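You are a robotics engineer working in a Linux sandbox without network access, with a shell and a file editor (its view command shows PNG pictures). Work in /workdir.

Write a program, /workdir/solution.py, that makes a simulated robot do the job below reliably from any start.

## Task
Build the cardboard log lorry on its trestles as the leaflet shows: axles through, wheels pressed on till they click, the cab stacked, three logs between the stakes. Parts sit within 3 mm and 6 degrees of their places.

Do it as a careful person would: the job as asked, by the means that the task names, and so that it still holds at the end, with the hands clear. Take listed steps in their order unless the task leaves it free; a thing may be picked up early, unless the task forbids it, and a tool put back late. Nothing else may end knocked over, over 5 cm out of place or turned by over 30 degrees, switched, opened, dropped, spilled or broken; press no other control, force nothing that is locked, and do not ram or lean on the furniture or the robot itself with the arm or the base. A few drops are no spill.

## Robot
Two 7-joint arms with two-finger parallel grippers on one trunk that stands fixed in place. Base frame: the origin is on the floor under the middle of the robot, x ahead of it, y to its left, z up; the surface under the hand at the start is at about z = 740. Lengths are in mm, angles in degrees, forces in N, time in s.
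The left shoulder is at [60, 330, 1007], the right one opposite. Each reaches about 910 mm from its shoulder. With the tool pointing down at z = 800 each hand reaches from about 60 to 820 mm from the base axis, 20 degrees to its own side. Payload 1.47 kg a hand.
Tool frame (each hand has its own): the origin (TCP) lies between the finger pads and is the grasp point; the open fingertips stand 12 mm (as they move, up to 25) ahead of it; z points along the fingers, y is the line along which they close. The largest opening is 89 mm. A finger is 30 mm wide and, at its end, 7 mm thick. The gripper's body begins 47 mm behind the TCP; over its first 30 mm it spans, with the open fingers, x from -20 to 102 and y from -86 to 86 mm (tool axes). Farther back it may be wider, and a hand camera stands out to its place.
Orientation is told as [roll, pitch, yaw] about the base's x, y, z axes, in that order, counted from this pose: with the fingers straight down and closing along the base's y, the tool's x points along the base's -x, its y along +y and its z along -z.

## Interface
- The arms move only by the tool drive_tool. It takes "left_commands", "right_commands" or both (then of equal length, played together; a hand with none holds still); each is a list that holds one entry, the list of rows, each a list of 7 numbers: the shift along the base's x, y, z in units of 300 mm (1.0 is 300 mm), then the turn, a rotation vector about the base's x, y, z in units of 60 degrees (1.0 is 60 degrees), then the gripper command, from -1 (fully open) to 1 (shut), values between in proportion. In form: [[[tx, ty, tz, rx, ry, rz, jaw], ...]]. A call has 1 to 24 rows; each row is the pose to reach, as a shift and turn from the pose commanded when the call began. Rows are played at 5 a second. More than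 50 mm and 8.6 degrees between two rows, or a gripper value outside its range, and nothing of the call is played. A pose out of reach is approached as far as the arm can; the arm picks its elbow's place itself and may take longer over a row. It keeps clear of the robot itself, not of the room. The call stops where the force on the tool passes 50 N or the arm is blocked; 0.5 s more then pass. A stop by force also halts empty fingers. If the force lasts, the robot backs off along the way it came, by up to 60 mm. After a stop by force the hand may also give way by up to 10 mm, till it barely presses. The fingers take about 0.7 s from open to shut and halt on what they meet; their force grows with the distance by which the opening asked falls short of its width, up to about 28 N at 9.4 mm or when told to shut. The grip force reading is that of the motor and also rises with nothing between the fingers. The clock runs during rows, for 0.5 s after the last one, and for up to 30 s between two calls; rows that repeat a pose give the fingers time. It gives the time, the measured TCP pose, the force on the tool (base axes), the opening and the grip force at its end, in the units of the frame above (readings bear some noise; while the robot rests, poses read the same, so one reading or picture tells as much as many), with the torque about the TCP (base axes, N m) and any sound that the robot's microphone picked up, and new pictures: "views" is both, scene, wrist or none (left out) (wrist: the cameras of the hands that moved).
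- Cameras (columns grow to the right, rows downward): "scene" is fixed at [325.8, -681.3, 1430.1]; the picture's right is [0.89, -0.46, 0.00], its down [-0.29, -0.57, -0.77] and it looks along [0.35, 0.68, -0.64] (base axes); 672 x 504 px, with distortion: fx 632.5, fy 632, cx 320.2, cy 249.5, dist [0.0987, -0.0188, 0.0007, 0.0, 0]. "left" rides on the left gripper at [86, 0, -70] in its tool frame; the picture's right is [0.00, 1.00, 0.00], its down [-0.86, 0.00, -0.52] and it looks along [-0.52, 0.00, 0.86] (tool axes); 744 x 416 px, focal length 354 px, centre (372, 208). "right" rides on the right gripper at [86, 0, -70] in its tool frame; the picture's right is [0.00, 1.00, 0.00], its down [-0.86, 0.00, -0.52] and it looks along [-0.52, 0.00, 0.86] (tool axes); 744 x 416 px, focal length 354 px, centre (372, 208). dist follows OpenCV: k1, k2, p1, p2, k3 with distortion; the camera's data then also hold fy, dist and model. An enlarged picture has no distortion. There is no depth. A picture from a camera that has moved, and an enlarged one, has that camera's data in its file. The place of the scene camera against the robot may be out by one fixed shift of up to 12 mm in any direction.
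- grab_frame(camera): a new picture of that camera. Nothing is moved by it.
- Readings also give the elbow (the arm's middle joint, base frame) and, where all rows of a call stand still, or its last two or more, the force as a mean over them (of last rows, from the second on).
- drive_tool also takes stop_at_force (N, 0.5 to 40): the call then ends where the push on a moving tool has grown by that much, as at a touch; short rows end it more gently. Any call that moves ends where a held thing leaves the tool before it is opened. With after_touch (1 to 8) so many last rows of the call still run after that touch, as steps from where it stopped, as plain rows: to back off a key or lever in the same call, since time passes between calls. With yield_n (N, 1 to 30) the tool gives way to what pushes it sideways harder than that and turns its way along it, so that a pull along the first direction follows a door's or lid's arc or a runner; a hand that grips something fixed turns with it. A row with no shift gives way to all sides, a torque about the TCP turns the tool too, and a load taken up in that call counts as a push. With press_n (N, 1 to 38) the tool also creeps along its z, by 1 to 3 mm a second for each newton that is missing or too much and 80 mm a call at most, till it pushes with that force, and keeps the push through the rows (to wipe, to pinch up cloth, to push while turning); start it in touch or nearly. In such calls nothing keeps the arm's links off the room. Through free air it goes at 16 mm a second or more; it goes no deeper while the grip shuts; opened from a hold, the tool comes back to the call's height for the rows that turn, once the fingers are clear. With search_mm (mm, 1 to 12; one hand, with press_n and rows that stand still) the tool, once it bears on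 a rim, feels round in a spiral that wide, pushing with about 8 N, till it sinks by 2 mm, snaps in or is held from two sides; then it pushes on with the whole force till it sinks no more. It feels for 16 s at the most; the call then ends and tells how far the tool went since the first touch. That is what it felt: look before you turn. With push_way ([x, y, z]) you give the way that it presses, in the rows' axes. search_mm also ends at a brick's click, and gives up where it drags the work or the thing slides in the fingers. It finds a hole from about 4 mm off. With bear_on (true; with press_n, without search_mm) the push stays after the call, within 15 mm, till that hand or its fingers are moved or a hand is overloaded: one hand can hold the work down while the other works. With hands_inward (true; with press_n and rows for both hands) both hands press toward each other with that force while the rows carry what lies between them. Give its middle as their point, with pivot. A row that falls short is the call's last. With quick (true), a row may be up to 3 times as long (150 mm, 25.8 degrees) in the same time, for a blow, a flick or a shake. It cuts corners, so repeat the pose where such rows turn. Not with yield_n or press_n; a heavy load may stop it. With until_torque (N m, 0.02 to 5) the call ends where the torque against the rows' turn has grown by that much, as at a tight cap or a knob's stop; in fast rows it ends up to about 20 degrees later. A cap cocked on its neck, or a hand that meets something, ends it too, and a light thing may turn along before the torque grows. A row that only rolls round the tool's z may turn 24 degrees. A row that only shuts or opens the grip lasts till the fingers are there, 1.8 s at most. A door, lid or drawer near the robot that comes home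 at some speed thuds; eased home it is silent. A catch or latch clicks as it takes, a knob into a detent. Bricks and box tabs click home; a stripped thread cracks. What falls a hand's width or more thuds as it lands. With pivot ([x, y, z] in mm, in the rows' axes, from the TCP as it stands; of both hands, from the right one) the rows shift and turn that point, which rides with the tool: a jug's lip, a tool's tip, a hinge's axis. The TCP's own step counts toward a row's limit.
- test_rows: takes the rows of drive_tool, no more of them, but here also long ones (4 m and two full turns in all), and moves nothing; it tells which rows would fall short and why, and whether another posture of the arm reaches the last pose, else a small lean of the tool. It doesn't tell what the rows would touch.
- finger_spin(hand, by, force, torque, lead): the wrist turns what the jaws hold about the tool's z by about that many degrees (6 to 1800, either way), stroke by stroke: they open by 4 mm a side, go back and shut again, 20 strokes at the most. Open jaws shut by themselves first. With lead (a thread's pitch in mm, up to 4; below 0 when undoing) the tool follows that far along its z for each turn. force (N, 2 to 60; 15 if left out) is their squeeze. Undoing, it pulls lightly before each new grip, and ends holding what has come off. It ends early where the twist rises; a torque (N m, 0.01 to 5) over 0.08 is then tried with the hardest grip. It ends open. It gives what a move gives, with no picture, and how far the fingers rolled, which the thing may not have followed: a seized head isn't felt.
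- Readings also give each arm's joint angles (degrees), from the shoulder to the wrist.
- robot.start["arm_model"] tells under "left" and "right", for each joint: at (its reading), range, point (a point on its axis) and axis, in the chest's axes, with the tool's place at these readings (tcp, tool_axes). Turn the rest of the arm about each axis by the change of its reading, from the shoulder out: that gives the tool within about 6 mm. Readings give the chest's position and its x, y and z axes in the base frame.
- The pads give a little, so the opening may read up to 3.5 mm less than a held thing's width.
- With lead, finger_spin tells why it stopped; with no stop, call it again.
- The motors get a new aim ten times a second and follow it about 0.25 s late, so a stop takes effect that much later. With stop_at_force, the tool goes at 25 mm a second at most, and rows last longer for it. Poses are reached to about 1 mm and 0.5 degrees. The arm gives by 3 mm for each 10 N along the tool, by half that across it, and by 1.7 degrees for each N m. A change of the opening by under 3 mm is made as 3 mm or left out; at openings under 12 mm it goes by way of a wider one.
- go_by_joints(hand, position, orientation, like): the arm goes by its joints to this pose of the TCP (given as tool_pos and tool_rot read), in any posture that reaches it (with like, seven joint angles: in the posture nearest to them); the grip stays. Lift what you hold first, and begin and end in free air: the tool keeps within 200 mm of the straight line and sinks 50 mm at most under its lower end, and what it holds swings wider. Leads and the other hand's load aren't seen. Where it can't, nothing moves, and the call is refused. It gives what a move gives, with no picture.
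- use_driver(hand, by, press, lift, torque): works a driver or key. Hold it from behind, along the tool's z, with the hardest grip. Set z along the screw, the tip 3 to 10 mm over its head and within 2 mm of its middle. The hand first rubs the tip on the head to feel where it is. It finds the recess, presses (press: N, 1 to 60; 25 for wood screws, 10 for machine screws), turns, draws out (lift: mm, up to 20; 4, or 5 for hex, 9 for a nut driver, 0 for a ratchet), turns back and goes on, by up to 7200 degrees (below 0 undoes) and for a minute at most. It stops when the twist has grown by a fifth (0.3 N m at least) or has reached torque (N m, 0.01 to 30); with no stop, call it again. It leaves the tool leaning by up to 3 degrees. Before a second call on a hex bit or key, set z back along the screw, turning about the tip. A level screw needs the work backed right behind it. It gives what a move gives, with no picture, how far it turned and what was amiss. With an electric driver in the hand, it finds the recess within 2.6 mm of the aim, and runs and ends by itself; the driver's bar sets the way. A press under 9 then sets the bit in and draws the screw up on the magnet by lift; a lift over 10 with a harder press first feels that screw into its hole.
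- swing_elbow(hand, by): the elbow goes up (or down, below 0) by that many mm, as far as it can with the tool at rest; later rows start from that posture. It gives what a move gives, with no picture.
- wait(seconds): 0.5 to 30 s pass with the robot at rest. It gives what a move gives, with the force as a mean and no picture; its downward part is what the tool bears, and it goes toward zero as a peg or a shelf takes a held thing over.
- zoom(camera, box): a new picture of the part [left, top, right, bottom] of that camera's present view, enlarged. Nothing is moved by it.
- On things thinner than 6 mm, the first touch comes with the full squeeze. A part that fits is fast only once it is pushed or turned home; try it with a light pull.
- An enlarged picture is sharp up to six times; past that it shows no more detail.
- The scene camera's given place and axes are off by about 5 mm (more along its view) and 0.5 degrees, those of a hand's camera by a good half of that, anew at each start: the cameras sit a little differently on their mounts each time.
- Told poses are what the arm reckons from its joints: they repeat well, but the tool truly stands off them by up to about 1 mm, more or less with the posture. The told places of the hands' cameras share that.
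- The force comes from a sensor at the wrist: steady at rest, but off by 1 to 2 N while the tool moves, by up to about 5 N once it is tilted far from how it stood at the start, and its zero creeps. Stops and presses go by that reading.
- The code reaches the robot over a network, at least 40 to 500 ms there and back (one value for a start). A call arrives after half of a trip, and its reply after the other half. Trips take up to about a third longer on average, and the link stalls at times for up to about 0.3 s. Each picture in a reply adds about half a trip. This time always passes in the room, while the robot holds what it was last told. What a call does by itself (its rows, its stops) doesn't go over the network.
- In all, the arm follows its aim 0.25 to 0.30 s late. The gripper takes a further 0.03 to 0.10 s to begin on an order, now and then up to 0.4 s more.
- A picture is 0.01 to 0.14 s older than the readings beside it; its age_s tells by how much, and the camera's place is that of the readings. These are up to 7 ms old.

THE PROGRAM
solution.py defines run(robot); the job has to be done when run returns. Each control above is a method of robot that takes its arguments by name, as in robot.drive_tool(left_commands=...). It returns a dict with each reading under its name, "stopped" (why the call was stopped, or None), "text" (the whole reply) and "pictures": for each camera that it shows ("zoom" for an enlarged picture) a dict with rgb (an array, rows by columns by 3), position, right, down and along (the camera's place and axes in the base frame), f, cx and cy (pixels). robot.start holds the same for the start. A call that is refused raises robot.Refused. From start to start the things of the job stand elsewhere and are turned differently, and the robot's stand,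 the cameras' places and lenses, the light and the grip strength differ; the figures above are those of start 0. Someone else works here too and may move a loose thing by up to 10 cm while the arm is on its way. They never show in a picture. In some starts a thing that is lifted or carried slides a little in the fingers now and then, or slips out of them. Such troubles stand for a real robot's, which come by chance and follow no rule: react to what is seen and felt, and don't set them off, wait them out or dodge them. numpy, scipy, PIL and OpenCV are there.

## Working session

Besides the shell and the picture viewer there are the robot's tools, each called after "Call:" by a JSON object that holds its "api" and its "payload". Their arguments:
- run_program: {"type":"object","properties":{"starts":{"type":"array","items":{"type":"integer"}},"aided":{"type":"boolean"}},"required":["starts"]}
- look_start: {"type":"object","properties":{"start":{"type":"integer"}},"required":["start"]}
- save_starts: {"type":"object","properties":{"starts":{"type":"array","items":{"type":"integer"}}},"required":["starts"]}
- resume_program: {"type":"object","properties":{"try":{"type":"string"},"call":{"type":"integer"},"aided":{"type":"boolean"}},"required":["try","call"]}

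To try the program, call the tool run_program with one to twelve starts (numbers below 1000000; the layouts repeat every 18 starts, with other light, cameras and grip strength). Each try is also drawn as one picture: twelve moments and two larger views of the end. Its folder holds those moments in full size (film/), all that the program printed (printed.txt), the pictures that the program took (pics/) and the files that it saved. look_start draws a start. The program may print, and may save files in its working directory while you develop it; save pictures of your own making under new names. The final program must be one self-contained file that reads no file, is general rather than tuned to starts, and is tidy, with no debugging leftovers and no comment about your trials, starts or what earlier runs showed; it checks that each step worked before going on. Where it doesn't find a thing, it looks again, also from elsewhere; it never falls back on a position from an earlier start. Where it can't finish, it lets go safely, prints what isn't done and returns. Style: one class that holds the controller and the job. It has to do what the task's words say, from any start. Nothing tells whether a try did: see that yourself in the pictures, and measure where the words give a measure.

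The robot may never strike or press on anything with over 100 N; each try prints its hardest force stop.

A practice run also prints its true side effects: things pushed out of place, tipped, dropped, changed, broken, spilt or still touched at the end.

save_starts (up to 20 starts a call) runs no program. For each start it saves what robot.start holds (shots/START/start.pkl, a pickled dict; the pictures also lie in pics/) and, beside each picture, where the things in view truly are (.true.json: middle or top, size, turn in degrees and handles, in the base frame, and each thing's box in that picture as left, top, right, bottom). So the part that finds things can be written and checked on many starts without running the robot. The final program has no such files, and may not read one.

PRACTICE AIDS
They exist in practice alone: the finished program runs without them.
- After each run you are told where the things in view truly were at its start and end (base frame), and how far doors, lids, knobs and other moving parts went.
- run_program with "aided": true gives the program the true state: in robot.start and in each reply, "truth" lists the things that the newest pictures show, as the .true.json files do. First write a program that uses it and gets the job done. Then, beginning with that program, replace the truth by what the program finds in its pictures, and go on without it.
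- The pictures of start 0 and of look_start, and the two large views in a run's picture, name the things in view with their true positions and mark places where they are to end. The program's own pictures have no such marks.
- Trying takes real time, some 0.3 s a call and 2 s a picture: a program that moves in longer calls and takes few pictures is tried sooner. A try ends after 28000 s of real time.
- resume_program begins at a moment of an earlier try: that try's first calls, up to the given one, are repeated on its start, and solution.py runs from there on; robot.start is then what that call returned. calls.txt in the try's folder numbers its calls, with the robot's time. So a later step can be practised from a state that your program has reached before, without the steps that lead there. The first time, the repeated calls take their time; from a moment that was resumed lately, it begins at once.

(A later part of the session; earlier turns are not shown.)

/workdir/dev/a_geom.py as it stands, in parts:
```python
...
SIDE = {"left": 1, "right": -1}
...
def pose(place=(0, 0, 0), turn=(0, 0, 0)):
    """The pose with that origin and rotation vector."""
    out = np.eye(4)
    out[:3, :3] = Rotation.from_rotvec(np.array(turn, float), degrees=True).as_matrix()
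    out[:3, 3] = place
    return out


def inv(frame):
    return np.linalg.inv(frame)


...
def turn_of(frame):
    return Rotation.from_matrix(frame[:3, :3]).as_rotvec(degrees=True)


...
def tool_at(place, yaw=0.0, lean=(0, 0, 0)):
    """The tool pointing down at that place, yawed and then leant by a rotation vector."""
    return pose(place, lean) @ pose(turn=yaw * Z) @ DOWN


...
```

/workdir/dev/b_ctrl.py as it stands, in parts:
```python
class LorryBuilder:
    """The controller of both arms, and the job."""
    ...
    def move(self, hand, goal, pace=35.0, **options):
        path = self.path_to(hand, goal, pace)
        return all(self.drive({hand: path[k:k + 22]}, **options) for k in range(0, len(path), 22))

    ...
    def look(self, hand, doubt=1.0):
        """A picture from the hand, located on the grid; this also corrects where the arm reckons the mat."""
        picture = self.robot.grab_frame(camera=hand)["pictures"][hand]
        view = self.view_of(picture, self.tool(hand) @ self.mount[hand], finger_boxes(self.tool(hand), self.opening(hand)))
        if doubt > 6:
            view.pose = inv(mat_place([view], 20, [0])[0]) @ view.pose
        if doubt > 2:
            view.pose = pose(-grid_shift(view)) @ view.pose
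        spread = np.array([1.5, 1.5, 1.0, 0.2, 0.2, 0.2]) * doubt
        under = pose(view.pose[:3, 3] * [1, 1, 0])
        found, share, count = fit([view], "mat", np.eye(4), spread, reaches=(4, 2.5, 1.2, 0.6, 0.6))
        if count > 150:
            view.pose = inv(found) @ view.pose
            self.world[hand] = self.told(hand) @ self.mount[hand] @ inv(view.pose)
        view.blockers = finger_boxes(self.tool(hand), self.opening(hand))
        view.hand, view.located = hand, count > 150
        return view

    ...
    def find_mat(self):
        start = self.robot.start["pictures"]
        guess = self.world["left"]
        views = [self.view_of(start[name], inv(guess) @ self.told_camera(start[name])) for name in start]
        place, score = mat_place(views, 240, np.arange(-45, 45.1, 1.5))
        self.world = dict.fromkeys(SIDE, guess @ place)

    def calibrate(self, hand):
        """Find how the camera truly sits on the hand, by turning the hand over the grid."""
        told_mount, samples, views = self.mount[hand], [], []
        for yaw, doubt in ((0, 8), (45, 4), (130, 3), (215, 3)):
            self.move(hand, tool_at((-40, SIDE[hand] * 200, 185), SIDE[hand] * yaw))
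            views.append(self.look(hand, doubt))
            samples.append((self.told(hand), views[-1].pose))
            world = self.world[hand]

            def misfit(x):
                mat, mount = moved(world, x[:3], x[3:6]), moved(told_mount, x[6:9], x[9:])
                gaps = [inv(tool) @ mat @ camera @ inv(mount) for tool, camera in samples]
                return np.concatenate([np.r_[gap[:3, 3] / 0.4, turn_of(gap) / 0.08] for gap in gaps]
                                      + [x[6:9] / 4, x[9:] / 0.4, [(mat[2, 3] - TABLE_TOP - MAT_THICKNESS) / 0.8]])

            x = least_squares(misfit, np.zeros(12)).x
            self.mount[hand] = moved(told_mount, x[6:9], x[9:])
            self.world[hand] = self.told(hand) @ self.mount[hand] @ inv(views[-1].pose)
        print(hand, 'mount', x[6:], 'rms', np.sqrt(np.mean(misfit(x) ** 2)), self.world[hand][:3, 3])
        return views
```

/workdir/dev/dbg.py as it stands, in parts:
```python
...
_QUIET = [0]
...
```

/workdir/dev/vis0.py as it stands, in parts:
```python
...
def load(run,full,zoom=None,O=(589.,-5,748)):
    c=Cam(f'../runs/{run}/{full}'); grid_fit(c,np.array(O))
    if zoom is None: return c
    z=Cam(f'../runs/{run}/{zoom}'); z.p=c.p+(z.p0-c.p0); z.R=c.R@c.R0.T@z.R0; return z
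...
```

View /tmp/m.png

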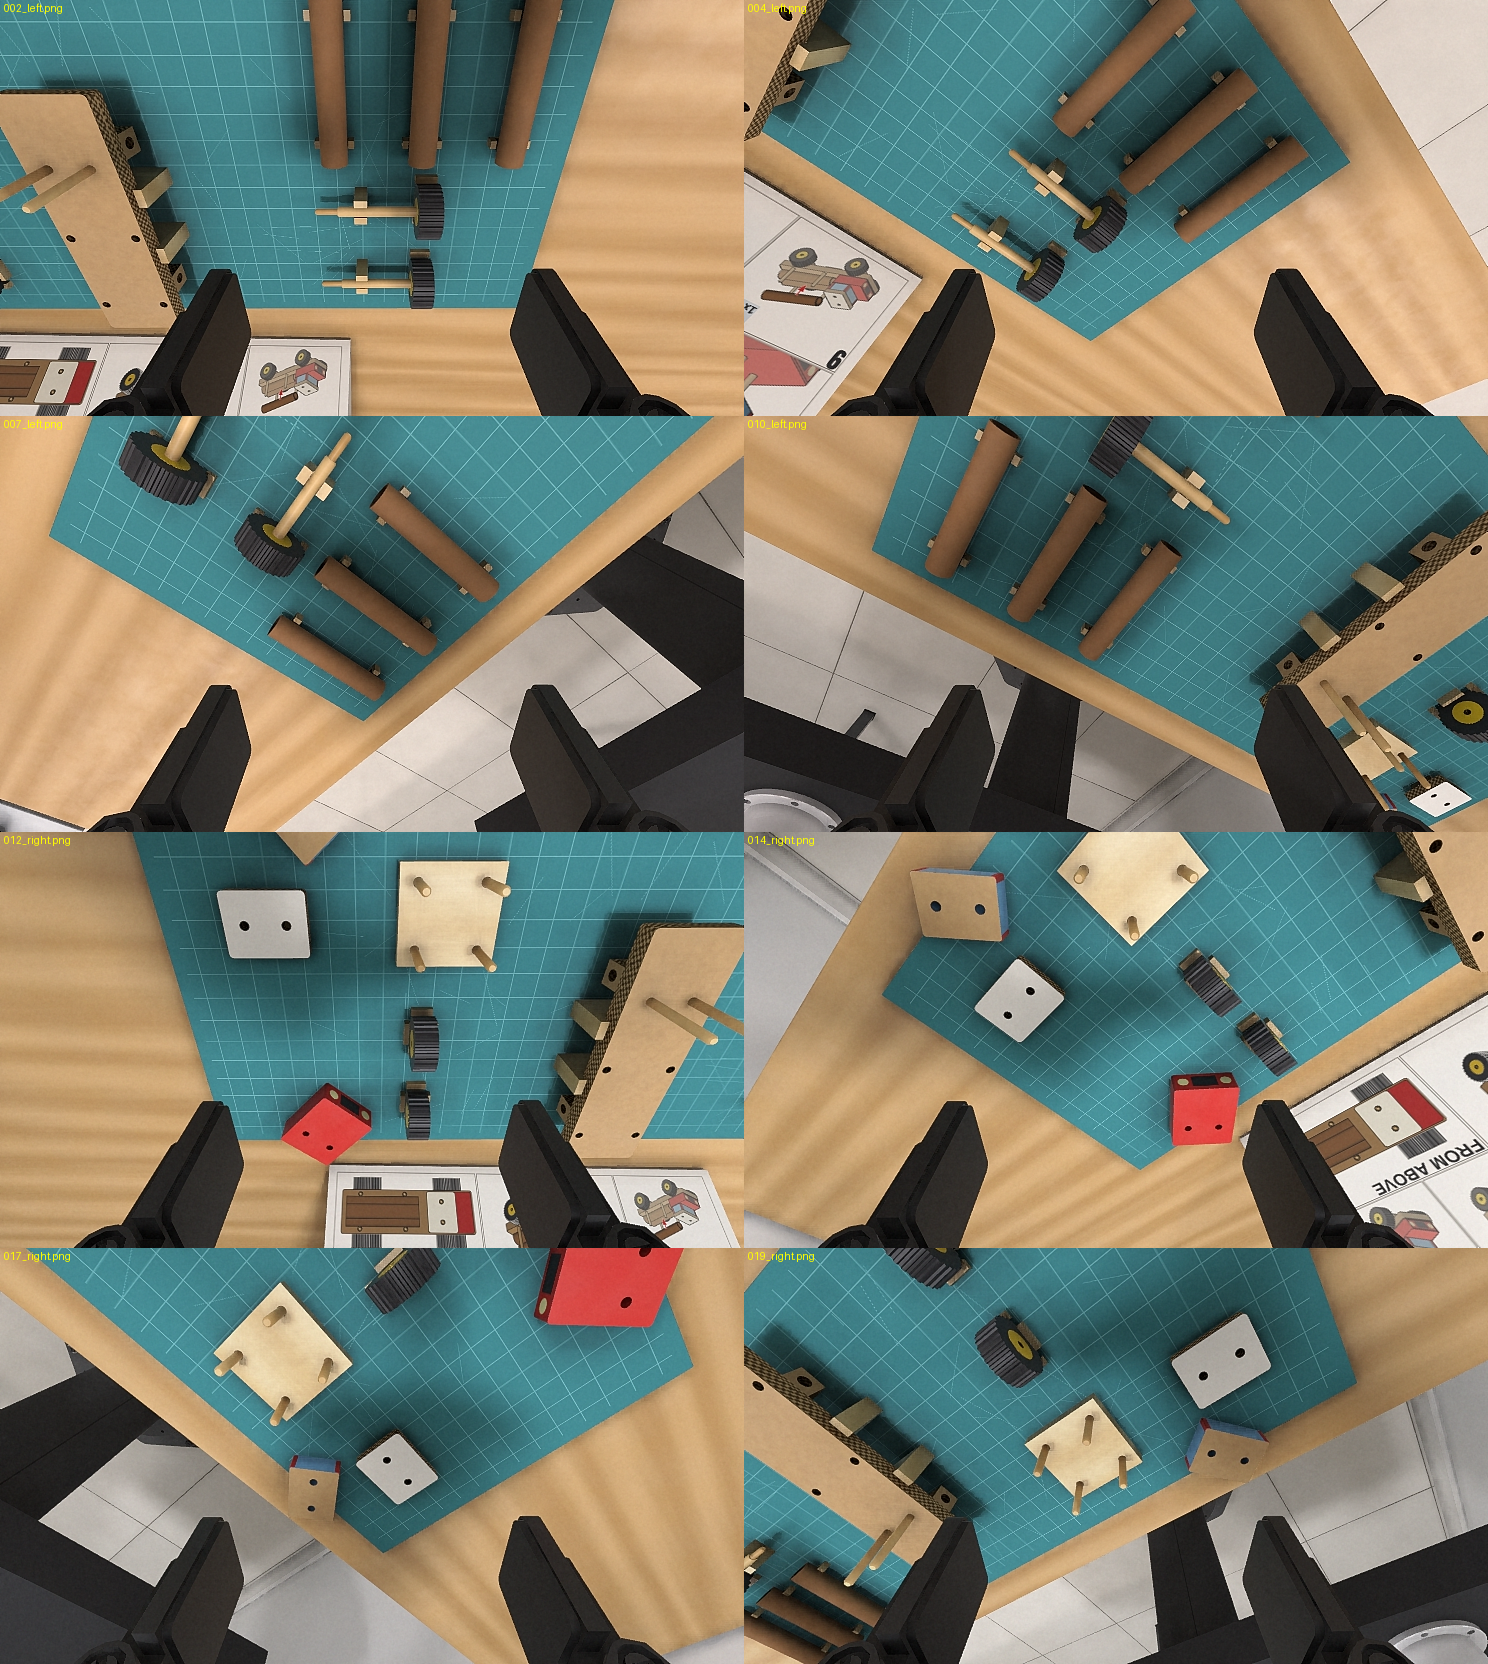

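```bash
cd /workdir; python3 - <<'E'
import json
t=json.load(open('shots/0/pics/000_scene.true.json'))
for x in (t if isinstance(t,list) else t['things']): print(x)
E
cat dev/t_grid.py; tail -25 runs/006_start5/printed.txt | cut -c1-250
```

```text
{'name': 'wheel axle', 'centre': [609.0, 197.0, 770.0], 'size': [43.0, 43.0, 96.0], 'yaw': -94.0, 'tilt': 90, 'foot_top_z': [748.0, 791.0], 'box': [237, 187, 253, 225]}
{'name': 'wheel axle', 'centre': [684.0, 197.0, 770.0], 'size': [43.0, 43.0, 96.0], 'yaw': -94.0, 'tilt': 90, 'foot_top_z': [748.0, 791.0], 'box': [259, 175, 292, 214]}
{'name': 'bonnet', 'centre': [706.0, -105.0, 759.0], 'size': [56.0, 68.0, 22.0], 'yaw': 8.0, 'tilt': 0, 'foot_top_z': [748.0, 770.0], 'box': [348, 279, 405, 325]}
{'name': 'window block', 'centre': [656.0, -265.0, 758.0], 'size': [52.0, 40.0, 20.0], 'yaw': 147.0, 'tilt': 0, 'foot_top_z': [748.0, 768.0], 'box': [385, 375, 428, 413]}
{'name': 'cab roof', 'centre': [519.0, -275.0, 760.0], 'size': [56.0, 44.0, 9.0], 'yaw': -90.0, 'tilt': 0, 'foot_top_z': [756.0, 765.0], 'box': [290, 414, 342, 468]}
{'name': 'stake', 'centre': [537.0, -130.0, 773.0], 'size': [6.0, 6.0, 50.0], 'yaw': -90.0, 'tilt': 0, 'foot_top_z': [748.0, 798.0], 'box': [277, 333, 283, 355]}
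{'name': 'stake', 'centre': [537.0, -174.0, 773.0], 'size': [6.0, 6.0, 50.0], 'yaw': -90.0, 'tilt': 0, 'foot_top_z': [748.0, 798.0], 'box': [291, 355, 296, 378]}
{'name': 'stake', 'centre': [493.0, -130.0, 773.0], 'size': [6.0, 6.0, 50.0], 'yaw': -90.0, 'tilt': 0, 'foot_top_z': [748.0, 798.0], 'box': [246, 345, 253, 366]}
{'name': 'stake', 'centre': [493.0, -174.0, 773.0], 'size': [6.0, 6.0, 50.0], 'yaw': -90.0, 'tilt': 0, 'foot_top_z': [748.0, 798.0], 'box': [259, 368, 266, 390]}
{'name': 'log', 'centre': [517.0, 295.0, 761.0], 'size': [20.0, 20.0, 110.0], 'yaw': -90.0, 'tilt': 90, 'foot_top_z': [751.0, 771.0], 'box': [143, 194, 173, 213]}
{'name': 'log', 'centre': [517.0, 230.0, 761.0], 'size': [20.0, 20.0, 110.0], 'yaw': -90.0, 'tilt': 90, 'foot_top_z': [751.0, 771.0], 'box': [153, 204, 218, 232]}
{'name': 'log', 'centre': [517.0, 165.0, 761.0], 'size': [20.0, 20.0, 110.0], 'yaw': -90.0, 'tilt': 90, 'foot_top_z': [751.0, 771.0], 'box': [164, 231, 204, 254]}
{'name': 'wheel', 'centre': [609.0, -164.0, 770.0], 'size': [43.0, 43.0, 18.0], 'yaw': 160.0, 'tilt': 90, 'foot_top_z': [748.0, 791.0], 'box': [321, 331, 355, 363]}
{'name': 'wheel', 'centre': [684.0, -164.0, 770.0], 'size': [43.0, 43.0, 18.0], 'yaw': 160.0, 'tilt': 90, 'foot_top_z': [748.0, 791.0], 'box': [368, 313, 401, 345]}
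{'name': 'lorry chassis', 'centre': [614.0, -5.0, 803.0], 'size': [60.0, 200.0, 81.0], 'yaw': -90.0, 'tilt': 0, 'foot_top_z': [762.0, 844.0], 'box': [224, 237, 358, 307]}
import pickle,time,json
exec(open('a_geom.py').read())
np.set_printoptions(precision=2,suppress=True,linewidth=160)
def mk(p,world):
    T=np.eye(4); T[:3,:3]=Rotation.from_matrix(np.array([p['right'],p['down'],p['along']]).T).as_matrix(); T[:3,3]=p['position']
    return SimpleNamespace(rgb=p['rgb'].astype(np.float32),pose=inv(world)@T,f=p['f'],centre=np.array([p['cx'],p['cy']]),blockers=[])
for s in range(18):
    d=pickle.load(open(f'../shots/{s}/start.pkl','rb'))
    ch=[t for c in('scene','left','right') for t in json.load(open(f'../shots/{s}/pics/000_{c}.true.json'))['things'] if t['name']=='lorry chassis'][0]['centre']
    W=pose((560,0,748)); t=time.time()
    m,sc=mat_place([mk(d['pictures'][c],W) for c in('left','right','scene')],220,np.arange(-30,31,1.5))
    W=W@m; out=''
    for h in('left','right'):
        v=mk(d['pictures'][h],W); m2,_=mat_place([v],20,[0]); v.pose=inv(m2)@v.pose
        sh=grid_shift(v); v.pose=pose(-sh)@v.pose
        o=at_height(v,v.centre,0)
        T,q,n=fit([v],'mat',np.eye(4),[10,10,5,1,1,1],reaches=(4,2.5,1.2,.6,.6)); v.pose=inv(T)@v.pose
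        c,q2,n2=fit([v],'chassis',pose((25,0,0)),[3,3,.1,.1,.1,2])
        out+=f' | {h} {m2[:2,3]} {sh[:2]} q{q:.2f} {n} ch {c[:2,3]} {q2:.2f}'
    print(s,(W[:2,3]-ch[:2]+[25,0]),'%.1f %.2f'%(heading(W),sc),out,'%.1fs'%(time.time()-t))
   t48 left [-36.97 115.53  40.56] err [-0.2 -0.  -0.1] F [ 1.7  0.3 -0.1] T [0.19, 0.16, -0.02] w 38.8 23.2 [  26   34  -14  106   54   47 -115]   
   fit#18 chassis at [24.63 -0.17  0.32] d [-0.35 -0.21  0.34] r [-0.2   0.71  1.06] q 0.87 n 82
   t49 left [-37.01 115.55  40.49] err [-0.3 -0.3  0. ] F [ 1.5 -1.3 -0.2] T [0.16, 0.2, -0.11] w 50.0 0.0 [  26   34  -14  106   54   47 -115]   
   t50 left [-36.35 141.28  65.45] err [ 0.37  0.43 -0.03] F [ 1.2 -1.4  0. ] T [0.18, 0.17, -0.08] w 50.0 0.0 [  25   30  -16  107   52   50 -115]   
   t52 left [-37.66 160.59 145.53] err [-0.95 -0.26  0.04] F [ 1.2 -1.3 -0.1] T [0.16, 0.17, -0.09] w 50.0 0.1 [  24   22  -18  106   44   58 -108]   
   t53 left [-37.36 160.69 145.83] err [-0.65 -0.16  0.34] F [ 1.2 -1.1 -0.1] T [0.13, 0.15, -0.08] w 53.0 0.0 [  24   22  -18  106   44   58 -108]   
   t55 left [ 94.48 257.39 134.46] err [-0.52 -0.11 -0.23] F [ 1.4 -1.1 -0.1] T [0.16, 0.18, -0.1] w 53.0 0.0 [   8   50  -19   62   45   78 -109]   
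   t56 left [ 94.36 257.2   69.16] err [-0.64 -0.29 -0.53] F [ 1.2 -1.3  0. ] T [0.16, 0.17, -0.08] w 53.0 0.2 [   7   54  -17   65   47   71 -113]   
   fit#20 axle at [ 94.82 241.49  21.75] d [-0.18  0.49  0.05] r [-0.13  0.   -0.01] q 0.87 n 107
   t58 left [ 94.79 257.46  34.41] err [-0.04 -0.55 -0.3 ] F [ 1.2 -1.4  0.2] T [0.19, 0.16, -0.07] w 53.0 0.1 [   7   57  -16   66   47   68 -114] {'stop_at_force': 6}  
   t60 left [ 94.89 257.56  34.91] err [ 0.06 -0.45  0.2 ] F [ 1.3 -1.5  0.2] T [0.2, 0.18, -0.08] w 38.8 24.3 [   7   57  -16   66   47   68 -114]   
   t62 left [ 94.79 257.62  69.21] err [-0.04 -0.4  -0.5 ] F [ 1.3 -1.3 -0.2] T [0.18, 0.18, -0.1] w 38.8 24.2 [   8   54  -18   65   48   72 -113]   
   fit#22 axle at [ 94.61 241.33  52.8 ] d [ 0.26 -0.25 -3.09] r [ 0.23 -0.   -0.05] q 0.63 n 78
   t63 left [ 86.89 142.06  74.33] err [ 0.09  1.12 -0.13] F [ 1.1 -1.   0. ] T [0.15, 0.15, -0.08] w 38.8 24.1 [  17   52  -15   68   47   65 -104]   
   t65 left [ 87.66 140.98  40.33] err [0.85 0.02 0.87] F [ 1.1 -1.4 -0.1] T [0.18, 0.15, -0.07] w 38.8 23.9 [  18   56  -16   68   49   63 -107]   
   fit#24 axle at [ 87.52 125.04  21.05] d [-0.4   0.33 -2.84] r [-0.27  0.    0.32] q 0.68 n 84
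   fit#25 chassis at [24.98  0.04 -0.02] d [0. 0. 0.] r [-0. -0. -0.] q 0.00 n 0
   t67 left [ 87.61 135.81  41.78] err [ 0.32  0.27 -0.59] F [ 1.1 -1.3  0.1] T [0.18, 0.16, -0.07] w 38.8 24.4 [  18   56  -16   67   48   63 -106]   
   t68 left [ 87.62 132.71  42.09] err [ 0.35  7.17 -0.25] F [0.7 0.5 0.4] T [0.19, 0.17, -0.14] w 39.1 24.4 [  18   56  -16   66   48   63 -105] {'stop_at_force': 6} stopped in row 3 (left hand): the force on the tool changed by as much as was asked
   t69 left [ 87.12 132.71  42.09] err [-0.5 -0.   0. ] F [ 1.1  0.8 -0. ] T [0.23, 0.2, -0.14] w 38.8 23.6 [  18   56  -16   67   48   63 -106]   
   fit#27 chassis at [25.32 -0.03  0.02] d [ 0.34 -0.07  0.04] r [ 0.1  -0.39 -0.84] q 0.68 n 15
   t70 left [ 87.25 132.35  41.81] err [-0.5 -0.6 -0.3] F [ 1.3 -1.5  0.4] T [0.23, 0.17, -0.09] w 50.0 0.1 [  18   56  -16   67   48   63 -106]   
   t72 left [ 86.64 157.3   66.76] err [-1.12 -0.65 -0.35] F [ 1.2 -1.5  0. ] T [0.18, 0.17, -0.09] w 50.0 0.0 [  16   53  -16   68   47   65 -106]   
   t73 left [ 87.7  177.47 147.52] err [-0.05 -0.48  0.4 ] F [ 1.2 -1.3  0.1] T [0.17, 0.17, -0.09] w 50.0 0.0 [  14   47  -17   65   44   73 -103]   
112.13042402267456
```

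```bash
cd /workdir/dev; python3 - <<'E'
s=open('b_ctrl.py').read()
s=s.replace("        under = pose(view.pose[:3, 3] * [1, 1, 0])\n","")
s=s.replace("""((0, 8), (45, 4), (130, 3), (215, 3)):
            self.move(hand, tool_at((-40, SIDE[hand] * 200, 185), SIDE[hand] * yaw))""","""((0, 8), (50, 4), (150, 3), (255, 3)):
            self.move(hand, tool_at((-10, SIDE[hand] * 190, 185), SIDE[hand] * yaw) @ pose(95 * X))""")
open('b_ctrl.py','w').write(s)
E
cat > e5.py <<'E'
def run(robot):
    t0=_time.time()
    b=LorryBuilder(robot); b.find_mat(); _QUIET[0]=1
    b.move('right',tool_at((-100,-320,260),0))
    vl=b.calibrate('left'); b.move('left',tool_at((-100,320,220),180)); vr=b.calibrate('right')
    for v in vl+vr: v.rgb=v.rgb.astype(np.uint8)
    _pickle.dump((vl+vr,b.world),open('views.pkl','wb'))
    print([v.located for v in vl+vr], b.reply['t'], _time.time()-t0)
    for hand,goals in (('left',[tool_at((87,70,38),90,(-45,0,0)),tool_at((-37,70,38),90,(-45,0,0)),tool_at((95,260,38),90,(-45,0,0))]),('right',[tool_at((87,-60,38),-90,(45,0,0)),tool_at((-37,-60,38),-90,(45,0,0)),tool_at((95,-177,38),-90,(45,0,0)),tool_at((500,-177,38),-90,(45,0,0))])):
        st=b.aim[hand]
        rows=[[*map(float,((b.world[hand]@g)[:3,3]-st[:3,3])/300),*map(float,turn_of(b.world[hand]@g@inv(st))/60),-1] for g in goals]
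        t=_time.time()
        try:
            r=robot.test_rows(**{hand+'_commands':[rows]}); print({k:v for k,v in r.items() if k!='pictures'},_time.time()-t)
        except robot.Refused as e: print('refused',e)
E
cat a_geom.py b_ctrl.py dbg.py e5.py > ../solution.py
```

```text
(no output)
```

Call:
{"api": "run_program", "payload": {"starts": [0,5]}}

```text
start 0: the program ran to its end; ended at 33 s after 20 calls; force stops 0; side effects: none; picture: runs/007_start0/film.png
truly, at the start (base frame, mm): wheel axle middle [609.0, 197.0, 770.0], turned -94.0 degrees; wheel axle middle [684.0, 197.0, 770.0], turned -94.0 degrees; bonnet middle [706.0, -105.0, 759.0], turned 8.0 degrees; window block middle [656.0, -265.0, 758.0], turned 147.0 degrees; cab roof middle [519.0, -275.0, 760.0], turned -90.0 degrees; stake middle [537.0, -130.0, 773.0], turned -90.0 degrees; stake middle [537.0, -174.0, 773.0], turned -90.0 degrees; stake middle [493.0, -130.0, 773.0], turned -90.0 degrees; stake middle [493.0, -174.0, 773.0], turned -90.0 degrees; log middle [517.0, 295.0, 761.0], turned -90.0 degrees; log middle [517.0, 230.0, 761.0], turned -90.0 degrees; log middle [517.0, 165.0, 761.0], turned -90.0 degrees; wheel middle [609.0, -164.0, 770.0], turned 160.0 degrees; wheel middle [684.0, -164.0, 770.0], turned 160.0 degrees; lorry chassis middle [614.0, -5.0, 803.0], turned -90.0 degrees
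truly, at the end (base frame, mm): wheel axle middle [609.0, 197.0, 770.0], turned -94.0 degrees; wheel axle middle [684.0, 197.0, 770.0], turned -94.0 degrees; bonnet middle [706.0, -105.0, 759.0], turned 8.0 degrees; window block middle [656.0, -265.0, 758.0], turned 147.0 degrees; cab roof middle [519.0, -275.0, 760.0], turned -90.0 degrees; stake middle [537.0, -130.0, 773.0], turned -90.0 degrees; stake middle [537.0, -174.0, 773.0], turned -90.0 degrees; stake middle [493.0, -130.0, 773.0], turned -90.0 degrees; stake middle [493.0, -174.0, 773.0], turned -90.0 degrees; log middle [517.0, 295.0, 761.0], turned -90.0 degrees; log middle [517.0, 230.0, 761.0], turned -90.0 degrees; log middle [517.0, 165.0, 761.0], turned -90.0 degrees; wheel middle [609.0, -164.0, 770.0], turned 160.0 degrees; wheel middle [684.0, -164.0, 770.0], turned 160.0 degrees; lorry chassis middle [614.0, -5.0, 803.0], turned -90.0 degrees; lorry board middle [589.0, -5.0, 763.0], turned -90.0 degrees
left mount [-0.59  0.18  2.34  0.09 -0.07 -0.02] rms 0.5148448496014022 [588.53  -4.81 748.19]
right mount [ 3.75 -0.66 -2.41 -0.16  0.28 -0.  ] rms 0.5530333969184595 [589.49  -4.5  748.3 ]
[True, True, True, True, True, True, True, True] 31.9 26.178438663482666
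{'stopped': None, 'text': 'every row is in reach', 'every row is in reach': ''} 0.36644673347473145
{'stopped': None, 'text': 'right hand would fall short: row 4 (row 4: the arm is stretched; short by 306.0 mm and 0.0 degrees; no clear posture reaches the last pose from here)', 'right hand would fall short': 'row 4 (row 4: the arm is stretched; short by 306.0 mm and 0.0 degrees; no clear posture reaches the last pose from here)'} 0.9629776477813721

start 5: the program ran to its end; ended at 31 s after 20 calls; force stops 0; side effects: none; picture: runs/007_start5/film.png
truly, at the start (base frame, mm): wheel axle middle [659.0, 197.0, 770.0], turned -92.0 degrees; wheel axle middle [734.0, 197.0, 770.0], turned -92.0 degrees; bonnet middle [757.0, -247.0, 759.0], turned -132.0 degrees; window block middle [500.0, -246.0, 758.0], turned 41.0 degrees; cab roof middle [569.0, -275.0, 760.0], turned -90.0 degrees; stake middle [587.0, -130.0, 773.0], turned -90.0 degrees; stake middle [587.0, -174.0, 773.0], turned -90.0 degrees; stake middle [543.0, -130.0, 773.0], turned -90.0 degrees; stake middle [543.0, -174.0, 773.0], turned -90.0 degrees; log middle [567.0, 295.0, 761.0], turned -90.0 degrees; log middle [567.0, 230.0, 761.0], turned -90.0 degrees; log middle [567.0, 165.0, 761.0], turned -90.0 degrees; wheel middle [659.0, -164.0, 770.0], turned 105.0 degrees; wheel middle [734.0, -164.0, 770.0], turned 105.0 degrees; lorry chassis middle [664.0, -5.0, 803.0], turned -90.0 degrees; lorry board middle [639.0, -5.0, 763.0], turned -90.0 degrees
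truly, at the end (base frame, mm): wheel axle middle [659.0, 197.0, 770.0], turned -92.0 degrees; wheel axle middle [734.0, 197.0, 770.0], turned -92.0 degrees; bonnet middle [757.0, -247.0, 759.0], turned -132.0 degrees; window block middle [500.0, -246.0, 758.0], turned 41.0 degrees; cab roof middle [569.0, -275.0, 760.0], turned -90.0 degrees; stake middle [587.0, -130.0, 773.0], turned -90.0 degrees; stake middle [587.0, -174.0, 773.0], turned -90.0 degrees; stake middle [543.0, -130.0, 773.0], turned -90.0 degrees; stake middle [543.0, -174.0, 773.0], turned -90.0 degrees; log middle [567.0, 295.0, 761.0], turned -90.0 degrees; log middle [567.0, 230.0, 761.0], turned -90.0 degrees; log middle [567.0, 165.0, 761.0], turned -90.0 degrees; wheel middle [659.0, -164.0, 770.0], turned 105.0 degrees; wheel middle [734.0, -164.0, 770.0], turned 105.0 degrees; lorry chassis middle [664.0, -5.0, 803.0], turned -90.0 degrees; lorry board middle [639.0, -5.0, 763.0], turned -90.0 degrees
left mount [ 0.   -3.17 -1.64 -0.05  0.04  0.1 ] rms 0.4264209844504185 [638.06  -4.63 747.73]
right mount [ 1.53 -0.19 -2.5  -0.23 -0.02  0.01] rms 0.4121612039143415 [638.75  -4.71 748.32]
[True, True, True, True, True, True, True, True] 30.3 25.5470449924469
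{'stopped': None, 'text': 'every row is in reach', 'every row is in reach': ''} 0.19327807426452637
{'stopped': None, 'text': 'right hand would fall short: row 4 (row 4: the arm is stretched; short by 356.0 mm and 0.0 degrees; no clear posture reaches the last pose from here)', 'right hand would fall short': 'row 4 (row 4: the arm is stretched; short by 356.0 mm and 0.0 degrees; no clear posture reaches the last pose from here)'} 0.6787011623382568
```

```bash
cd /workdir/dev; python3 - <<'E'
s=open('e5.py').read()
open('e5.py','w').write(s[:s.index("    for hand,goals")])
s=open('b_ctrl.py').read()
open('b_ctrl.py','w').write(s.replace("        print(hand, 'mount', x[6:], 'rms', np.sqrt(np.mean(misfit(x) ** 2)), self.world[hand][:3, 3])\n",""))
E
cat a_geom.py b_ctrl.py dbg.py e5.py > ../solution.py; ls ../runs/007_start0
```

```text
calls.txt
film
film.png
pics
printed.txt
solution.py
views.pkl
```

Call:
{"api": "run_program", "payload": {"starts": [2,6,15,16,8,13]}}

```text
start 2: the program ran to its end; ended at 35 s after 18 calls; force stops 0; side effects: none; picture: runs/008_start2/film.png
truly, at the start (base frame, mm): wheel axle middle [559.0, 197.0, 770.0], turned -90.0 degrees; wheel axle middle [634.0, 197.0, 770.0], turned -90.0 degrees; bonnet middle [591.0, -90.0, 759.0], turned -68.0 degrees; window block middle [383.0, -213.0, 756.0], turned -94.0 degrees; cab roof middle [469.0, -275.0, 760.0], turned -90.0 degrees; stake middle [487.0, -130.0, 773.0], turned -90.0 degrees; stake middle [487.0, -174.0, 773.0], turned -90.0 degrees; stake middle [443.0, -130.0, 773.0], turned -90.0 degrees; stake middle [443.0, -174.0, 773.0], turned -90.0 degrees; log middle [467.0, 295.0, 761.0], turned -90.0 degrees; log middle [467.0, 230.0,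 761.0], turned -90.0 degrees; log middle [467.0, 165.0, 761.0], turned -90.0 degrees; wheel middle [559.0, -164.0, 770.0], turned 44.0 degrees; wheel middle [634.0, -164.0, 770.0], turned 44.0 degrees; lorry chassis middle [564.0, -5.0, 803.0], turned -90.0 degrees; lorry board middle [539.0, -5.0, 763.0], turned -90.0 degrees
truly, at the end (base frame, mm): wheel axle middle [559.0, 197.0, 770.0], turned -90.0 degrees; wheel axle middle [634.0, 197.0, 770.0], turned -90.0 degrees; bonnet middle [591.0, -90.0, 759.0], turned -68.0 degrees; window block middle [383.0, -213.0, 756.0], turned -94.0 degrees; cab roof middle [469.0, -275.0, 760.0], turned -90.0 degrees; stake middle [487.0, -130.0, 773.0], turned -90.0 degrees; stake middle [487.0, -174.0, 773.0], turned -90.0 degrees; stake middle [443.0, -130.0, 773.0], turned -90.0 degrees; stake middle [443.0, -174.0, 773.0], turned -90.0 degrees; log middle [467.0, 295.0, 761.0], turned -90.0 degrees; log middle [467.0, 230.0, 761.0], turned -90.0 degrees; log middle [467.0, 165.0, 761.0], turned -90.0 degrees; wheel middle [559.0, -164.0, 770.0], turned 44.0 degrees; wheel middle [634.0, -164.0, 770.0], turned 44.0 degrees; lorry chassis middle [564.0, -5.0, 803.0], turned -90.0 degrees; lorry board middle [539.0, -5.0, 763.0], turned -90.0 degrees
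[True, True, True, True, True, True, True, True] 34.4 28.447171211242676

start 6: the program ran to its end; ended at 31 s after 18 calls; force stops 0; side effects: none; picture: runs/008_start6/film.png
truly, at the start (base frame, mm): wheel axle middle [559.0, 197.0, 770.0], turned -93.0 degrees; wheel axle middle [634.0, 197.0, 770.0], turned -93.0 degrees; bonnet middle [695.0, -232.0, 758.0], turned -83.0 degrees; window block middle [593.0, -236.0, 758.0], turned -39.0 degrees; cab roof middle [469.0, -275.0, 760.0], turned -90.0 degrees; stake middle [487.0, -130.0, 773.0], turned -90.0 degrees; stake middle [487.0, -174.0, 773.0], turned -90.0 degrees; stake middle [443.0, -130.0, 773.0], turned -90.0 degrees; stake middle [443.0, -174.0, 773.0], turned -90.0 degrees; log middle [467.0, 295.0, 761.0], turned -90.0 degrees; log middle [467.0, 230.0, 761.0], turned -90.0 degrees; log middle [467.0, 165.0, 761.0], turned -90.0 degrees; wheel middle [559.0, -164.0, 770.0], turned 155.0 degrees; wheel middle [634.0, -164.0, 770.0], turned 155.0 degrees; lorry chassis middle [564.0, -5.0, 803.0], turned -90.0 degrees; lorry board middle [539.0, -5.0, 763.0], turned -90.0 degrees
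truly, at the end (base frame, mm): wheel axle middle [559.0, 197.0, 770.0], turned -93.0 degrees; wheel axle middle [634.0, 197.0, 770.0], turned -93.0 degrees; bonnet middle [695.0, -232.0, 758.0], turned -83.0 degrees; window block middle [593.0, -236.0, 758.0], turned -39.0 degrees; cab roof middle [469.0, -275.0, 760.0], turned -90.0 degrees; stake middle [487.0, -130.0, 773.0], turned -90.0 degrees; stake middle [487.0, -174.0, 773.0], turned -90.0 degrees; stake middle [443.0, -130.0, 773.0], turned -90.0 degrees; stake middle [443.0, -174.0, 773.0], turned -90.0 degrees; log middle [467.0, 295.0, 761.0], turned -90.0 degrees; log middle [467.0, 230.0, 761.0], turned -90.0 degrees; log middle [467.0, 165.0, 761.0], turned -90.0 degrees; wheel middle [559.0, -164.0, 770.0], turned 155.0 degrees; wheel middle [634.0, -164.0, 770.0], turned 155.0 degrees; lorry chassis middle [564.0, -5.0, 803.0], turned -90.0 degrees; lorry board middle [539.0, -5.0, 763.0], turned -90.0 degrees
[True, True, True, True, True, True, True, True] 30.9 26.896782875061035

start 15: the program ran to its end; ended at 24 s after 18 calls; force stops 0; side effects: none; picture: runs/008_start15/film.png
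truly, at the start (base frame, mm): wheel axle middle [659.0, 247.0, 770.0], turned -90.0 degrees; wheel axle middle [734.0, 247.0, 770.0], turned -90.0 degrees; bonnet middle [707.0, -223.0, 759.0], turned 142.0 degrees; window block middle [482.0, -27.0, 756.0], turned -14.0 degrees; cab roof middle [569.0, -225.0, 760.0], turned -90.0 degrees; stake middle [587.0, -80.0, 773.0], turned -90.0 degrees; stake middle [587.0, -124.0, 773.0], turned -90.0 degrees; stake middle [543.0, -80.0, 773.0], turned -90.0 degrees; stake middle [543.0, -124.0, 773.0], turned -90.0 degrees; log middle [567.0, 345.0, 761.0], turned -90.0 degrees; log middle [567.0, 280.0, 761.0], turned -90.0 degrees; log middle [567.0, 215.0, 761.0], turned -90.0 degrees; wheel middle [659.0, -114.0, 770.0], turned 71.0 degrees; wheel middle [734.0, -114.0, 770.0], turned 71.0 degrees; lorry chassis middle [664.0, 45.0, 803.0], turned -90.0 degrees; lorry board middle [639.0, 45.0, 763.0], turned -90.0 degrees
truly, at the end (base frame, mm): wheel axle middle [659.0, 247.0, 770.0], turned -90.0 degrees; wheel axle middle [734.0, 247.0, 770.0], turned -90.0 degrees; bonnet middle [707.0, -223.0, 759.0], turned 142.0 degrees; window block middle [482.0, -27.0, 756.0], turned -14.0 degrees; cab roof middle [569.0, -225.0, 760.0], turned -90.0 degrees; stake middle [587.0, -80.0, 773.0], turned -90.0 degrees; stake middle [587.0, -124.0, 773.0], turned -90.0 degrees; stake middle [543.0, -80.0, 773.0], turned -90.0 degrees; stake middle [543.0, -124.0, 773.0], turned -90.0 degrees; log middle [567.0, 345.0, 761.0], turned -90.0 degrees; log middle [567.0, 280.0, 761.0], turned -90.0 degrees; log middle [567.0, 215.0, 761.0], turned -90.0 degrees; wheel middle [659.0, -114.0, 770.0], turned 71.0 degrees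; wheel middle [734.0, -114.0, 770.0], turned 71.0 degrees; lorry chassis middle [664.0, 45.0, 803.0], turned -90.0 degrees; lorry board middle [639.0, 45.0, 763.0], turned -90.0 degrees
   t22 right [ -95.35 -167.37  185.41] err [-24.22 -50.18   0.47] F [ 0.1 -0.1  0.4] T [0.01, 0.01, 0.01] w 88.9 0.1 [-98 -85  69 100  81 110 175]   
   t23 right [ -95.51 -169.92  185.3 ] err [-167.65  -28.21    0.45] F [ 0.4 -0.6 -0.4] T [0.07, 0.06, 0.0] w 88.9 0.1 [-104  -96   59  100   91  121  175]   
   t24 right [ -95.64 -169.25  185.39] err [-110.73  112.02    0.55] F [ 0.2 -0.   0. ] T [0.0, 0.04, 0.0] w 88.9 0.0 [-104  -96   60  100   91  121  176]   
[True, True, True, True, True, True, True, True] 23.9 22.54591131210327

start 16: the program ran to its end; ended at 30 s after 18 calls; force stops 0; side effects: none; picture: runs/008_start16/film.png
truly, at the start (base frame, mm): wheel axle middle [559.0, 97.0, 770.0], turned -91.0 degrees; wheel axle middle [634.0, 97.0, 770.0], turned -91.0 degrees; bonnet middle [696.0, -367.0, 758.0], turned 124.0 degrees; window block middle [397.0, -356.0, 758.0], turned 6.0 degrees; cab roof middle [469.0, -375.0, 760.0], turned -90.0 degrees; stake middle [487.0, -230.0, 773.0], turned -90.0 degrees; stake middle [487.0, -274.0, 773.0], turned -90.0 degrees; stake middle [443.0, -230.0, 773.0], turned -90.0 degrees; stake middle [443.0, -274.0, 773.0], turned -90.0 degrees; log middle [467.0, 195.0, 761.0], turned -90.0 degrees; log middle [467.0, 130.0, 761.0], turned -90.0 degrees; log middle [467.0, 65.0, 761.0], turned -90.0 degrees; wheel middle [559.0, -264.0, 770.0], turned 110.0 degrees; wheel middle [634.0, -264.0, 770.0], turned 110.0 degrees; lorry chassis middle [564.0, -105.0, 803.0], turned -90.0 degrees;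 lorry board middle [539.0, -105.0, 763.0], turned -90.0 degrees
truly, at the end (base frame, mm): wheel axle middle [559.0, 97.0, 770.0], turned -91.0 degrees; wheel axle middle [634.0, 97.0, 770.0], turned -91.0 degrees; bonnet middle [696.0, -367.0, 758.0], turned 124.0 degrees; window block middle [397.0, -356.0, 758.0], turned 6.0 degrees; cab roof middle [469.0, -375.0, 760.0], turned -90.0 degrees; stake middle [487.0, -230.0, 773.0], turned -90.0 degrees; stake middle [487.0, -274.0, 773.0], turned -90.0 degrees; stake middle [443.0, -230.0, 773.0], turned -90.0 degrees; stake middle [443.0, -274.0, 773.0], turned -90.0 degrees; log middle [467.0, 195.0, 761.0], turned -90.0 degrees; log middle [467.0, 130.0, 761.0], turned -90.0 degrees; log middle [467.0, 65.0, 761.0], turned -90.0 degrees; wheel middle [559.0, -264.0, 770.0], turned 110.0 degrees; wheel middle [634.0, -264.0, 770.0], turned 110.0 degrees; lorry chassis middle [564.0, -105.0, 803.0], turned -90.0 degrees; lorry board middle [539.0, -105.0, 763.0], turned -90.0 degrees
[True, True, True, True, True, True, True, True] 30.1 27.775834798812866

start 8: the program ran to its end; ended at 34 s after 18 calls; force stops 0; side effects: none; picture: runs/008_start8/film.png
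truly, at the start (base frame, mm): wheel axle middle [559.0, 247.0, 770.0], turned -91.0 degrees; wheel axle middle [634.0, 247.0, 770.0], turned -91.0 degrees; bonnet middle [647.0, -54.0, 759.0], turned -71.0 degrees; window block middle [397.0, -229.0, 758.0], turned 82.0 degrees; cab roof middle [469.0, -225.0, 760.0], turned -90.0 degrees; stake middle [487.0, -80.0, 773.0], turned -90.0 degrees; stake middle [487.0, -124.0, 773.0], turned -90.0 degrees; stake middle [443.0, -80.0, 773.0], turned -90.0 degrees; stake middle [443.0, -124.0, 773.0], turned -90.0 degrees; log middle [467.0, 345.0, 761.0], turned -90.0 degrees; log middle [467.0, 280.0, 761.0], turned -90.0 degrees; log middle [467.0, 215.0, 761.0], turned -90.0 degrees; wheel middle [559.0, -114.0, 770.0], turned 97.0 degrees; wheel middle [634.0, -114.0, 770.0], turned 97.0 degrees; lorry chassis middle [564.0, 45.0, 803.0], turned -90.0 degrees; lorry board middle [539.0, 45.0, 763.0], turned -90.0 degrees
truly, at the end (base frame, mm): wheel axle middle [559.0, 247.0, 770.0], turned -91.0 degrees; wheel axle middle [634.0, 247.0, 770.0], turned -91.0 degrees; bonnet middle [647.0, -54.0, 759.0], turned -71.0 degrees; window block middle [397.0, -229.0, 758.0], turned 82.0 degrees; cab roof middle [469.0, -225.0, 760.0], turned -90.0 degrees; stake middle [487.0, -80.0, 773.0], turned -90.0 degrees; stake middle [487.0, -124.0, 773.0], turned -90.0 degrees; stake middle [443.0, -80.0, 773.0], turned -90.0 degrees; stake middle [443.0, -124.0, 773.0], turned -90.0 degrees; log middle [467.0, 345.0, 761.0], turned -90.0 degrees; log middle [467.0, 280.0, 761.0], turned -90.0 degrees; log middle [467.0, 215.0, 761.0], turned -90.0 degrees; wheel middle [559.0, -114.0, 770.0], turned 97.0 degrees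; wheel middle [634.0, -114.0, 770.0], turned 97.0 degrees; lorry chassis middle [564.0, 45.0, 803.0], turned -90.0 degrees; lorry board middle [539.0, 45.0, 763.0], turned -90.0 degrees
[True, True, True, True, True, True, True, True] 33.8 29.509517669677734

start 13: the program ran to its end; ended at 30 s after 18 calls; force stops 0; side effects: none; picture: runs/008_start13/film.png
truly, at the start (base frame, mm): wheel axle middle [609.0, 197.0, 770.0], turned -95.0 degrees; wheel axle middle [684.0, 197.0, 770.0], turned -95.0 degrees; bonnet middle [720.0, -243.0, 759.0], turned -106.0 degrees; window block middle [709.0, -103.0, 758.0], turned -68.0 degrees; cab roof middle [519.0, -275.0, 760.0], turned -90.0 degrees; stake middle [537.0, -130.0, 773.0], turned -90.0 degrees; stake middle [537.0, -174.0, 773.0], turned -90.0 degrees; stake middle [493.0, -130.0, 773.0], turned -90.0 degrees; stake middle [493.0, -174.0, 773.0], turned -90.0 degrees; log middle [517.0, 295.0, 761.0], turned -90.0 degrees; log middle [517.0, 230.0, 761.0], turned -90.0 degrees; log middle [517.0, 165.0, 761.0], turned -90.0 degrees; wheel middle [609.0, -164.0, 770.0], turned 161.0 degrees; wheel middle [684.0, -164.0, 770.0], turned 161.0 degrees; lorry chassis middle [614.0, -5.0, 803.0], turned -90.0 degrees; lorry board middle [589.0, -5.0, 763.0], turned -90.0 degrees
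truly, at the end (base frame, mm): wheel axle middle [609.0, 197.0, 770.0], turned -95.0 degrees; wheel axle middle [684.0, 197.0, 770.0], turned -95.0 degrees; bonnet middle [720.0, -243.0, 759.0], turned -106.0 degrees; window block middle [709.0, -103.0, 758.0], turned -68.0 degrees; cab roof middle [519.0, -275.0, 760.0], turned -90.0 degrees; stake middle [537.0, -130.0, 773.0], turned -90.0 degrees; stake middle [537.0, -174.0, 773.0], turned -90.0 degrees; stake middle [493.0, -130.0, 773.0], turned -90.0 degrees; stake middle [493.0, -174.0, 773.0], turned -90.0 degrees; log middle [517.0, 295.0, 761.0], turned -90.0 degrees; log middle [517.0, 230.0, 761.0], turned -90.0 degrees; log middle [517.0, 165.0, 761.0], turned -90.0 degrees; wheel middle [609.0, -164.0, 770.0], turned 161.0 degrees; wheel middle [684.0, -164.0, 770.0], turned 161.0 degrees; lorry chassis middle [614.0, -5.0, 803.0], turned -90.0 degrees; lorry board middle [589.0, -5.0, 763.0], turned -90.0 degrees
[True, True, True, True, True, True, True, True] 29.6 26.70141339302063
```

```bash
cd /workdir/dev; python3 - <<'E'
import pickle,numpy as np
np.set_printoptions(precision=1,suppress=True,linewidth=200)
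d=pickle.load(open('../shots/0/start.pkl','rb'))
print(d['arm_model']['left']); print([ (j['range']) for j in d['arm_model']['right']['joints']] if 'joints' in d['arm_model']['right'] else d['arm_model']['right'])
print([k for k in d])
for s in range(18):
    d=pickle.load(open(f'../shots/{s}/start.pkl','rb'))
    print(s,np.round(d['left_tool_pos']),np.round(d['left_joint angles']),np.round(d['right_tool_pos']),np.round(d['right_joint angles']),d['chest position'])
E
```

```text
{'at': [60.78, -25.69, -22.15, 115.33, -9.42, 88.72, -139.14], 'range': [[-175.0, 175.0], [-116.0, 118.0], [-175.0, 175.0], [-3.0, 181.0], [-175.0, 175.0], [-95.0, 178.0], [-175.0, 175.0]], 'point': [[60.0, 330.0, 0.0], [60.0, 330.0, 0.0], [-2.0, 440.8, 264.0], [36.7, 412.3, 285.1], [305.3, 196.8, 353.8], [305.3, 196.8, 353.8], [362.8, 147.1, 256.8]], 'axis': [[0.0, 0.0, -1.0], [0.8728, 0.4881, 0.0], [0.2116, -0.3783, -0.9012], [0.6425, 0.7487, -0.1635], [-0.7562, 0.6539, 0.0227], [0.6541, 0.7564, 0.0001], [0.0001, -0.0003, 1.0]], 'slides': [False, False, False, False, False, False, False], 'tcp': [362.8, 147.1, 107.0], 'tool_axes': [[-1.0, -0.0001, 0.0001], [-0.0001, 1.0, 0.0003], [-0.0001, 0.0003, -1.0]]}
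{'at': [92.02, -41.21, -52.46, 110.76, -31.71, 96.22, -136.29], 'range': [[-175.0, 175.0], [-116.0, 118.0], [-175.0, 175.0], [-3.0, 181.0], [-175.0, 175.0], [-95.0, 178.0], [-175.0, 175.0]], 'point': [[60.0, -330.0, 0.0], [60.0, -330.0, 0.0], [66.8, -522.9, 220.4], [107.6, -497.4, 241.5], [376.4, -296.2, 344.3], [376.4, -296.2, 344.3], [431.3, -243.6, 247.3]], 'axis': [[0.0, 0.0, 1.0], [-0.9994, -0.0352, 0.0], [0.0232, -0.6584, 0.7523], [-0.6299, 0.5747, 0.5224], [0.7177, 0.6879, 0.1087], [-0.692, 0.7219, -0.0001], [0.0003, 0.0001, -1.0]], 'slides': [False, False, False, False, False, False, False], 'tcp': [431.3, -243.5, 97.5], 'tool_axes': [[-1.0, -0.0012, -0.0003], [-0.0012, 1.0, 0.0001], [0.0003, 0.0001, -1.0]]}
['stopped', 'text', 't', 'left_tool_pos', 'left_tool_rot', 'left_contact_force', 'left_ft_torque', 'left_grip_width', 'left_grasp_force', 'left_joint angles', 'left_elbow', 'right_tool_pos', 'right_tool_rot', 'right_contact_force', 'right_ft_torque', 'right_grip_width', 'right_grasp_force', 'right_joint angles', 'right_elbow', 'chest position', 'chest axes', 'pictures', 'arm_model']
0 [ 363.  147. 1114.] [  61.  -26.  -22.  115.   -9.   89. -139.] [ 432. -243. 1105.] [  92.  -41.  -52.  111.  -32.   96. -136.] [-0.0, -0.1, 1007.0]
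1 [ 436.  153. 1022.] [  40.  -12.  -13.  120.   -3.   72. -152.] [ 405. -224. 1099.] [  78.  -35.  -43.  116.  -23.   91. -140.] [0.0, 0.0, 1007.2]
2 [ 426.  181. 1037.] [  39.  -17.  -15.  122.   -4.   74. -154.] [ 365. -142. 1104.] [  58.  -25.  -20.  117.   -8.   87. -140.] [-0.1, -0.1, 1007.1]
3 [ 454.   89. 1047.] [  29.   -3.    3.  107.    0.   76. -149.] [ 402. -229. 1055.] [  77.  -38.  -45.  124.  -25.   85. -139.] [0.1, 0.0, 1007.0]
4 [ 432.  166. 1047.] [  40.  -15.  -14.  118.   -4.   76. -153.] [ 420. -194. 1051.] [  82.  -30.  -48.  120.  -22.   82. -139.] [0.1, -0.0, 1007.2]
5 [ 425.  183. 1059.] [  39.  -17.  -15.  119.   -4.   78. -154.] [ 423. -187. 1057.] [  82.  -29.  -48.  119.  -21.   82. -139.] [0.1, -0.1, 1006.9]
6 [ 373.  119. 1113.] [  52.  -20.  -15.  112.   -5.   87. -141.] [ 369. -131. 1093.] [  59.  -23.  -21.  117.   -8.   85. -139.] [-0.1, 0.1, 1007.0]
7 [ 408.  217. 1089.] [  85.  -37.  -47.  117.  -26.   91. -136.] [ 377. -107. 1099.] [  57.  -18.  -18.  113.   -6.   85. -140.] [-0.1, 0.0, 1007.0]
8 [ 347.  181. 1111.] [  61.  -33.  -23.  120.  -12.   90. -139.] [ 428. -179. 1050.] [  84.  -27.  -49.  119.  -21.   80. -139.] [0.2, -0.1, 1006.8]
9 [ 425.  184. 1046.] [  39.  -17.  -15.  121.   -4.   76. -154.] [ 368. -133. 1106.] [  58.  -23.  -20.  115.   -8.   86. -140.] [-0.2, -0.0, 1007.0]
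10 [ 429.  174. 1077.] [  58.  -18.  -30.  114.   -9.   81. -149.] [ 438. -148. 1066.] [  83.  -19.  -49.  112.  -14.   81. -142.] [0.0, -0.0, 1007.1]
11 [ 370.  128. 1078.] [  61.  -23.  -22.  120.   -9.   82. -138.] [ 339. -196. 1117.] [  63.  -36.  -24.  121.  -14.   93. -138.] [0.1, 0.1, 1006.9]
12 [ 398.  237. 1067.] [  82.  -43.  -46.  123.  -30.   90. -135.] [ 444. -133. 1021.] [  59.  -11.  -29.  118.   -6.   71. -148.] [-0.1, -0.1, 1006.9]
13 [ 363.  147. 1091.] [  61.  -26.  -23.  120.  -10.   85. -139.] [ 418. -199. 1088.] [  81.  -30.  -46.  115.  -21.   87. -140.] [0.0, 0.2, 1006.9]
14 [ 451.  233. 1060.] [  68.  -22.  -45.  116.  -16.   80. -152.] [ 417. -199. 1059.] [  81.  -32.  -47.  120.  -23.   83. -139.] [0.2, 0.1, 1007.2]
15 [ 419.  198. 1049.] [  79.  -30.  -46.  122.  -22.   81. -140.] [ 382. -568. 1086.] [-44. -15.   6. 113.   2.  82. 142.] [-0.1, 0.0, 1006.9]
16 [460.  48. 995.] [  26.    3.    9.  109.   -0.   68. -144.] [ 339. -195. 1125.] [  66.  -36.  -26.  119.  -15.   94. -136.] [0.0, -0.1, 1006.9]
17 [ 385.   72. 1120.] [  40.  -11.   -1.  104.   -0.   87. -141.] [ 403. -226. 1079.] [  78.  -36.  -44.  120.  -24.   88. -139.] [0.1, 0.0, 1007.2]
```

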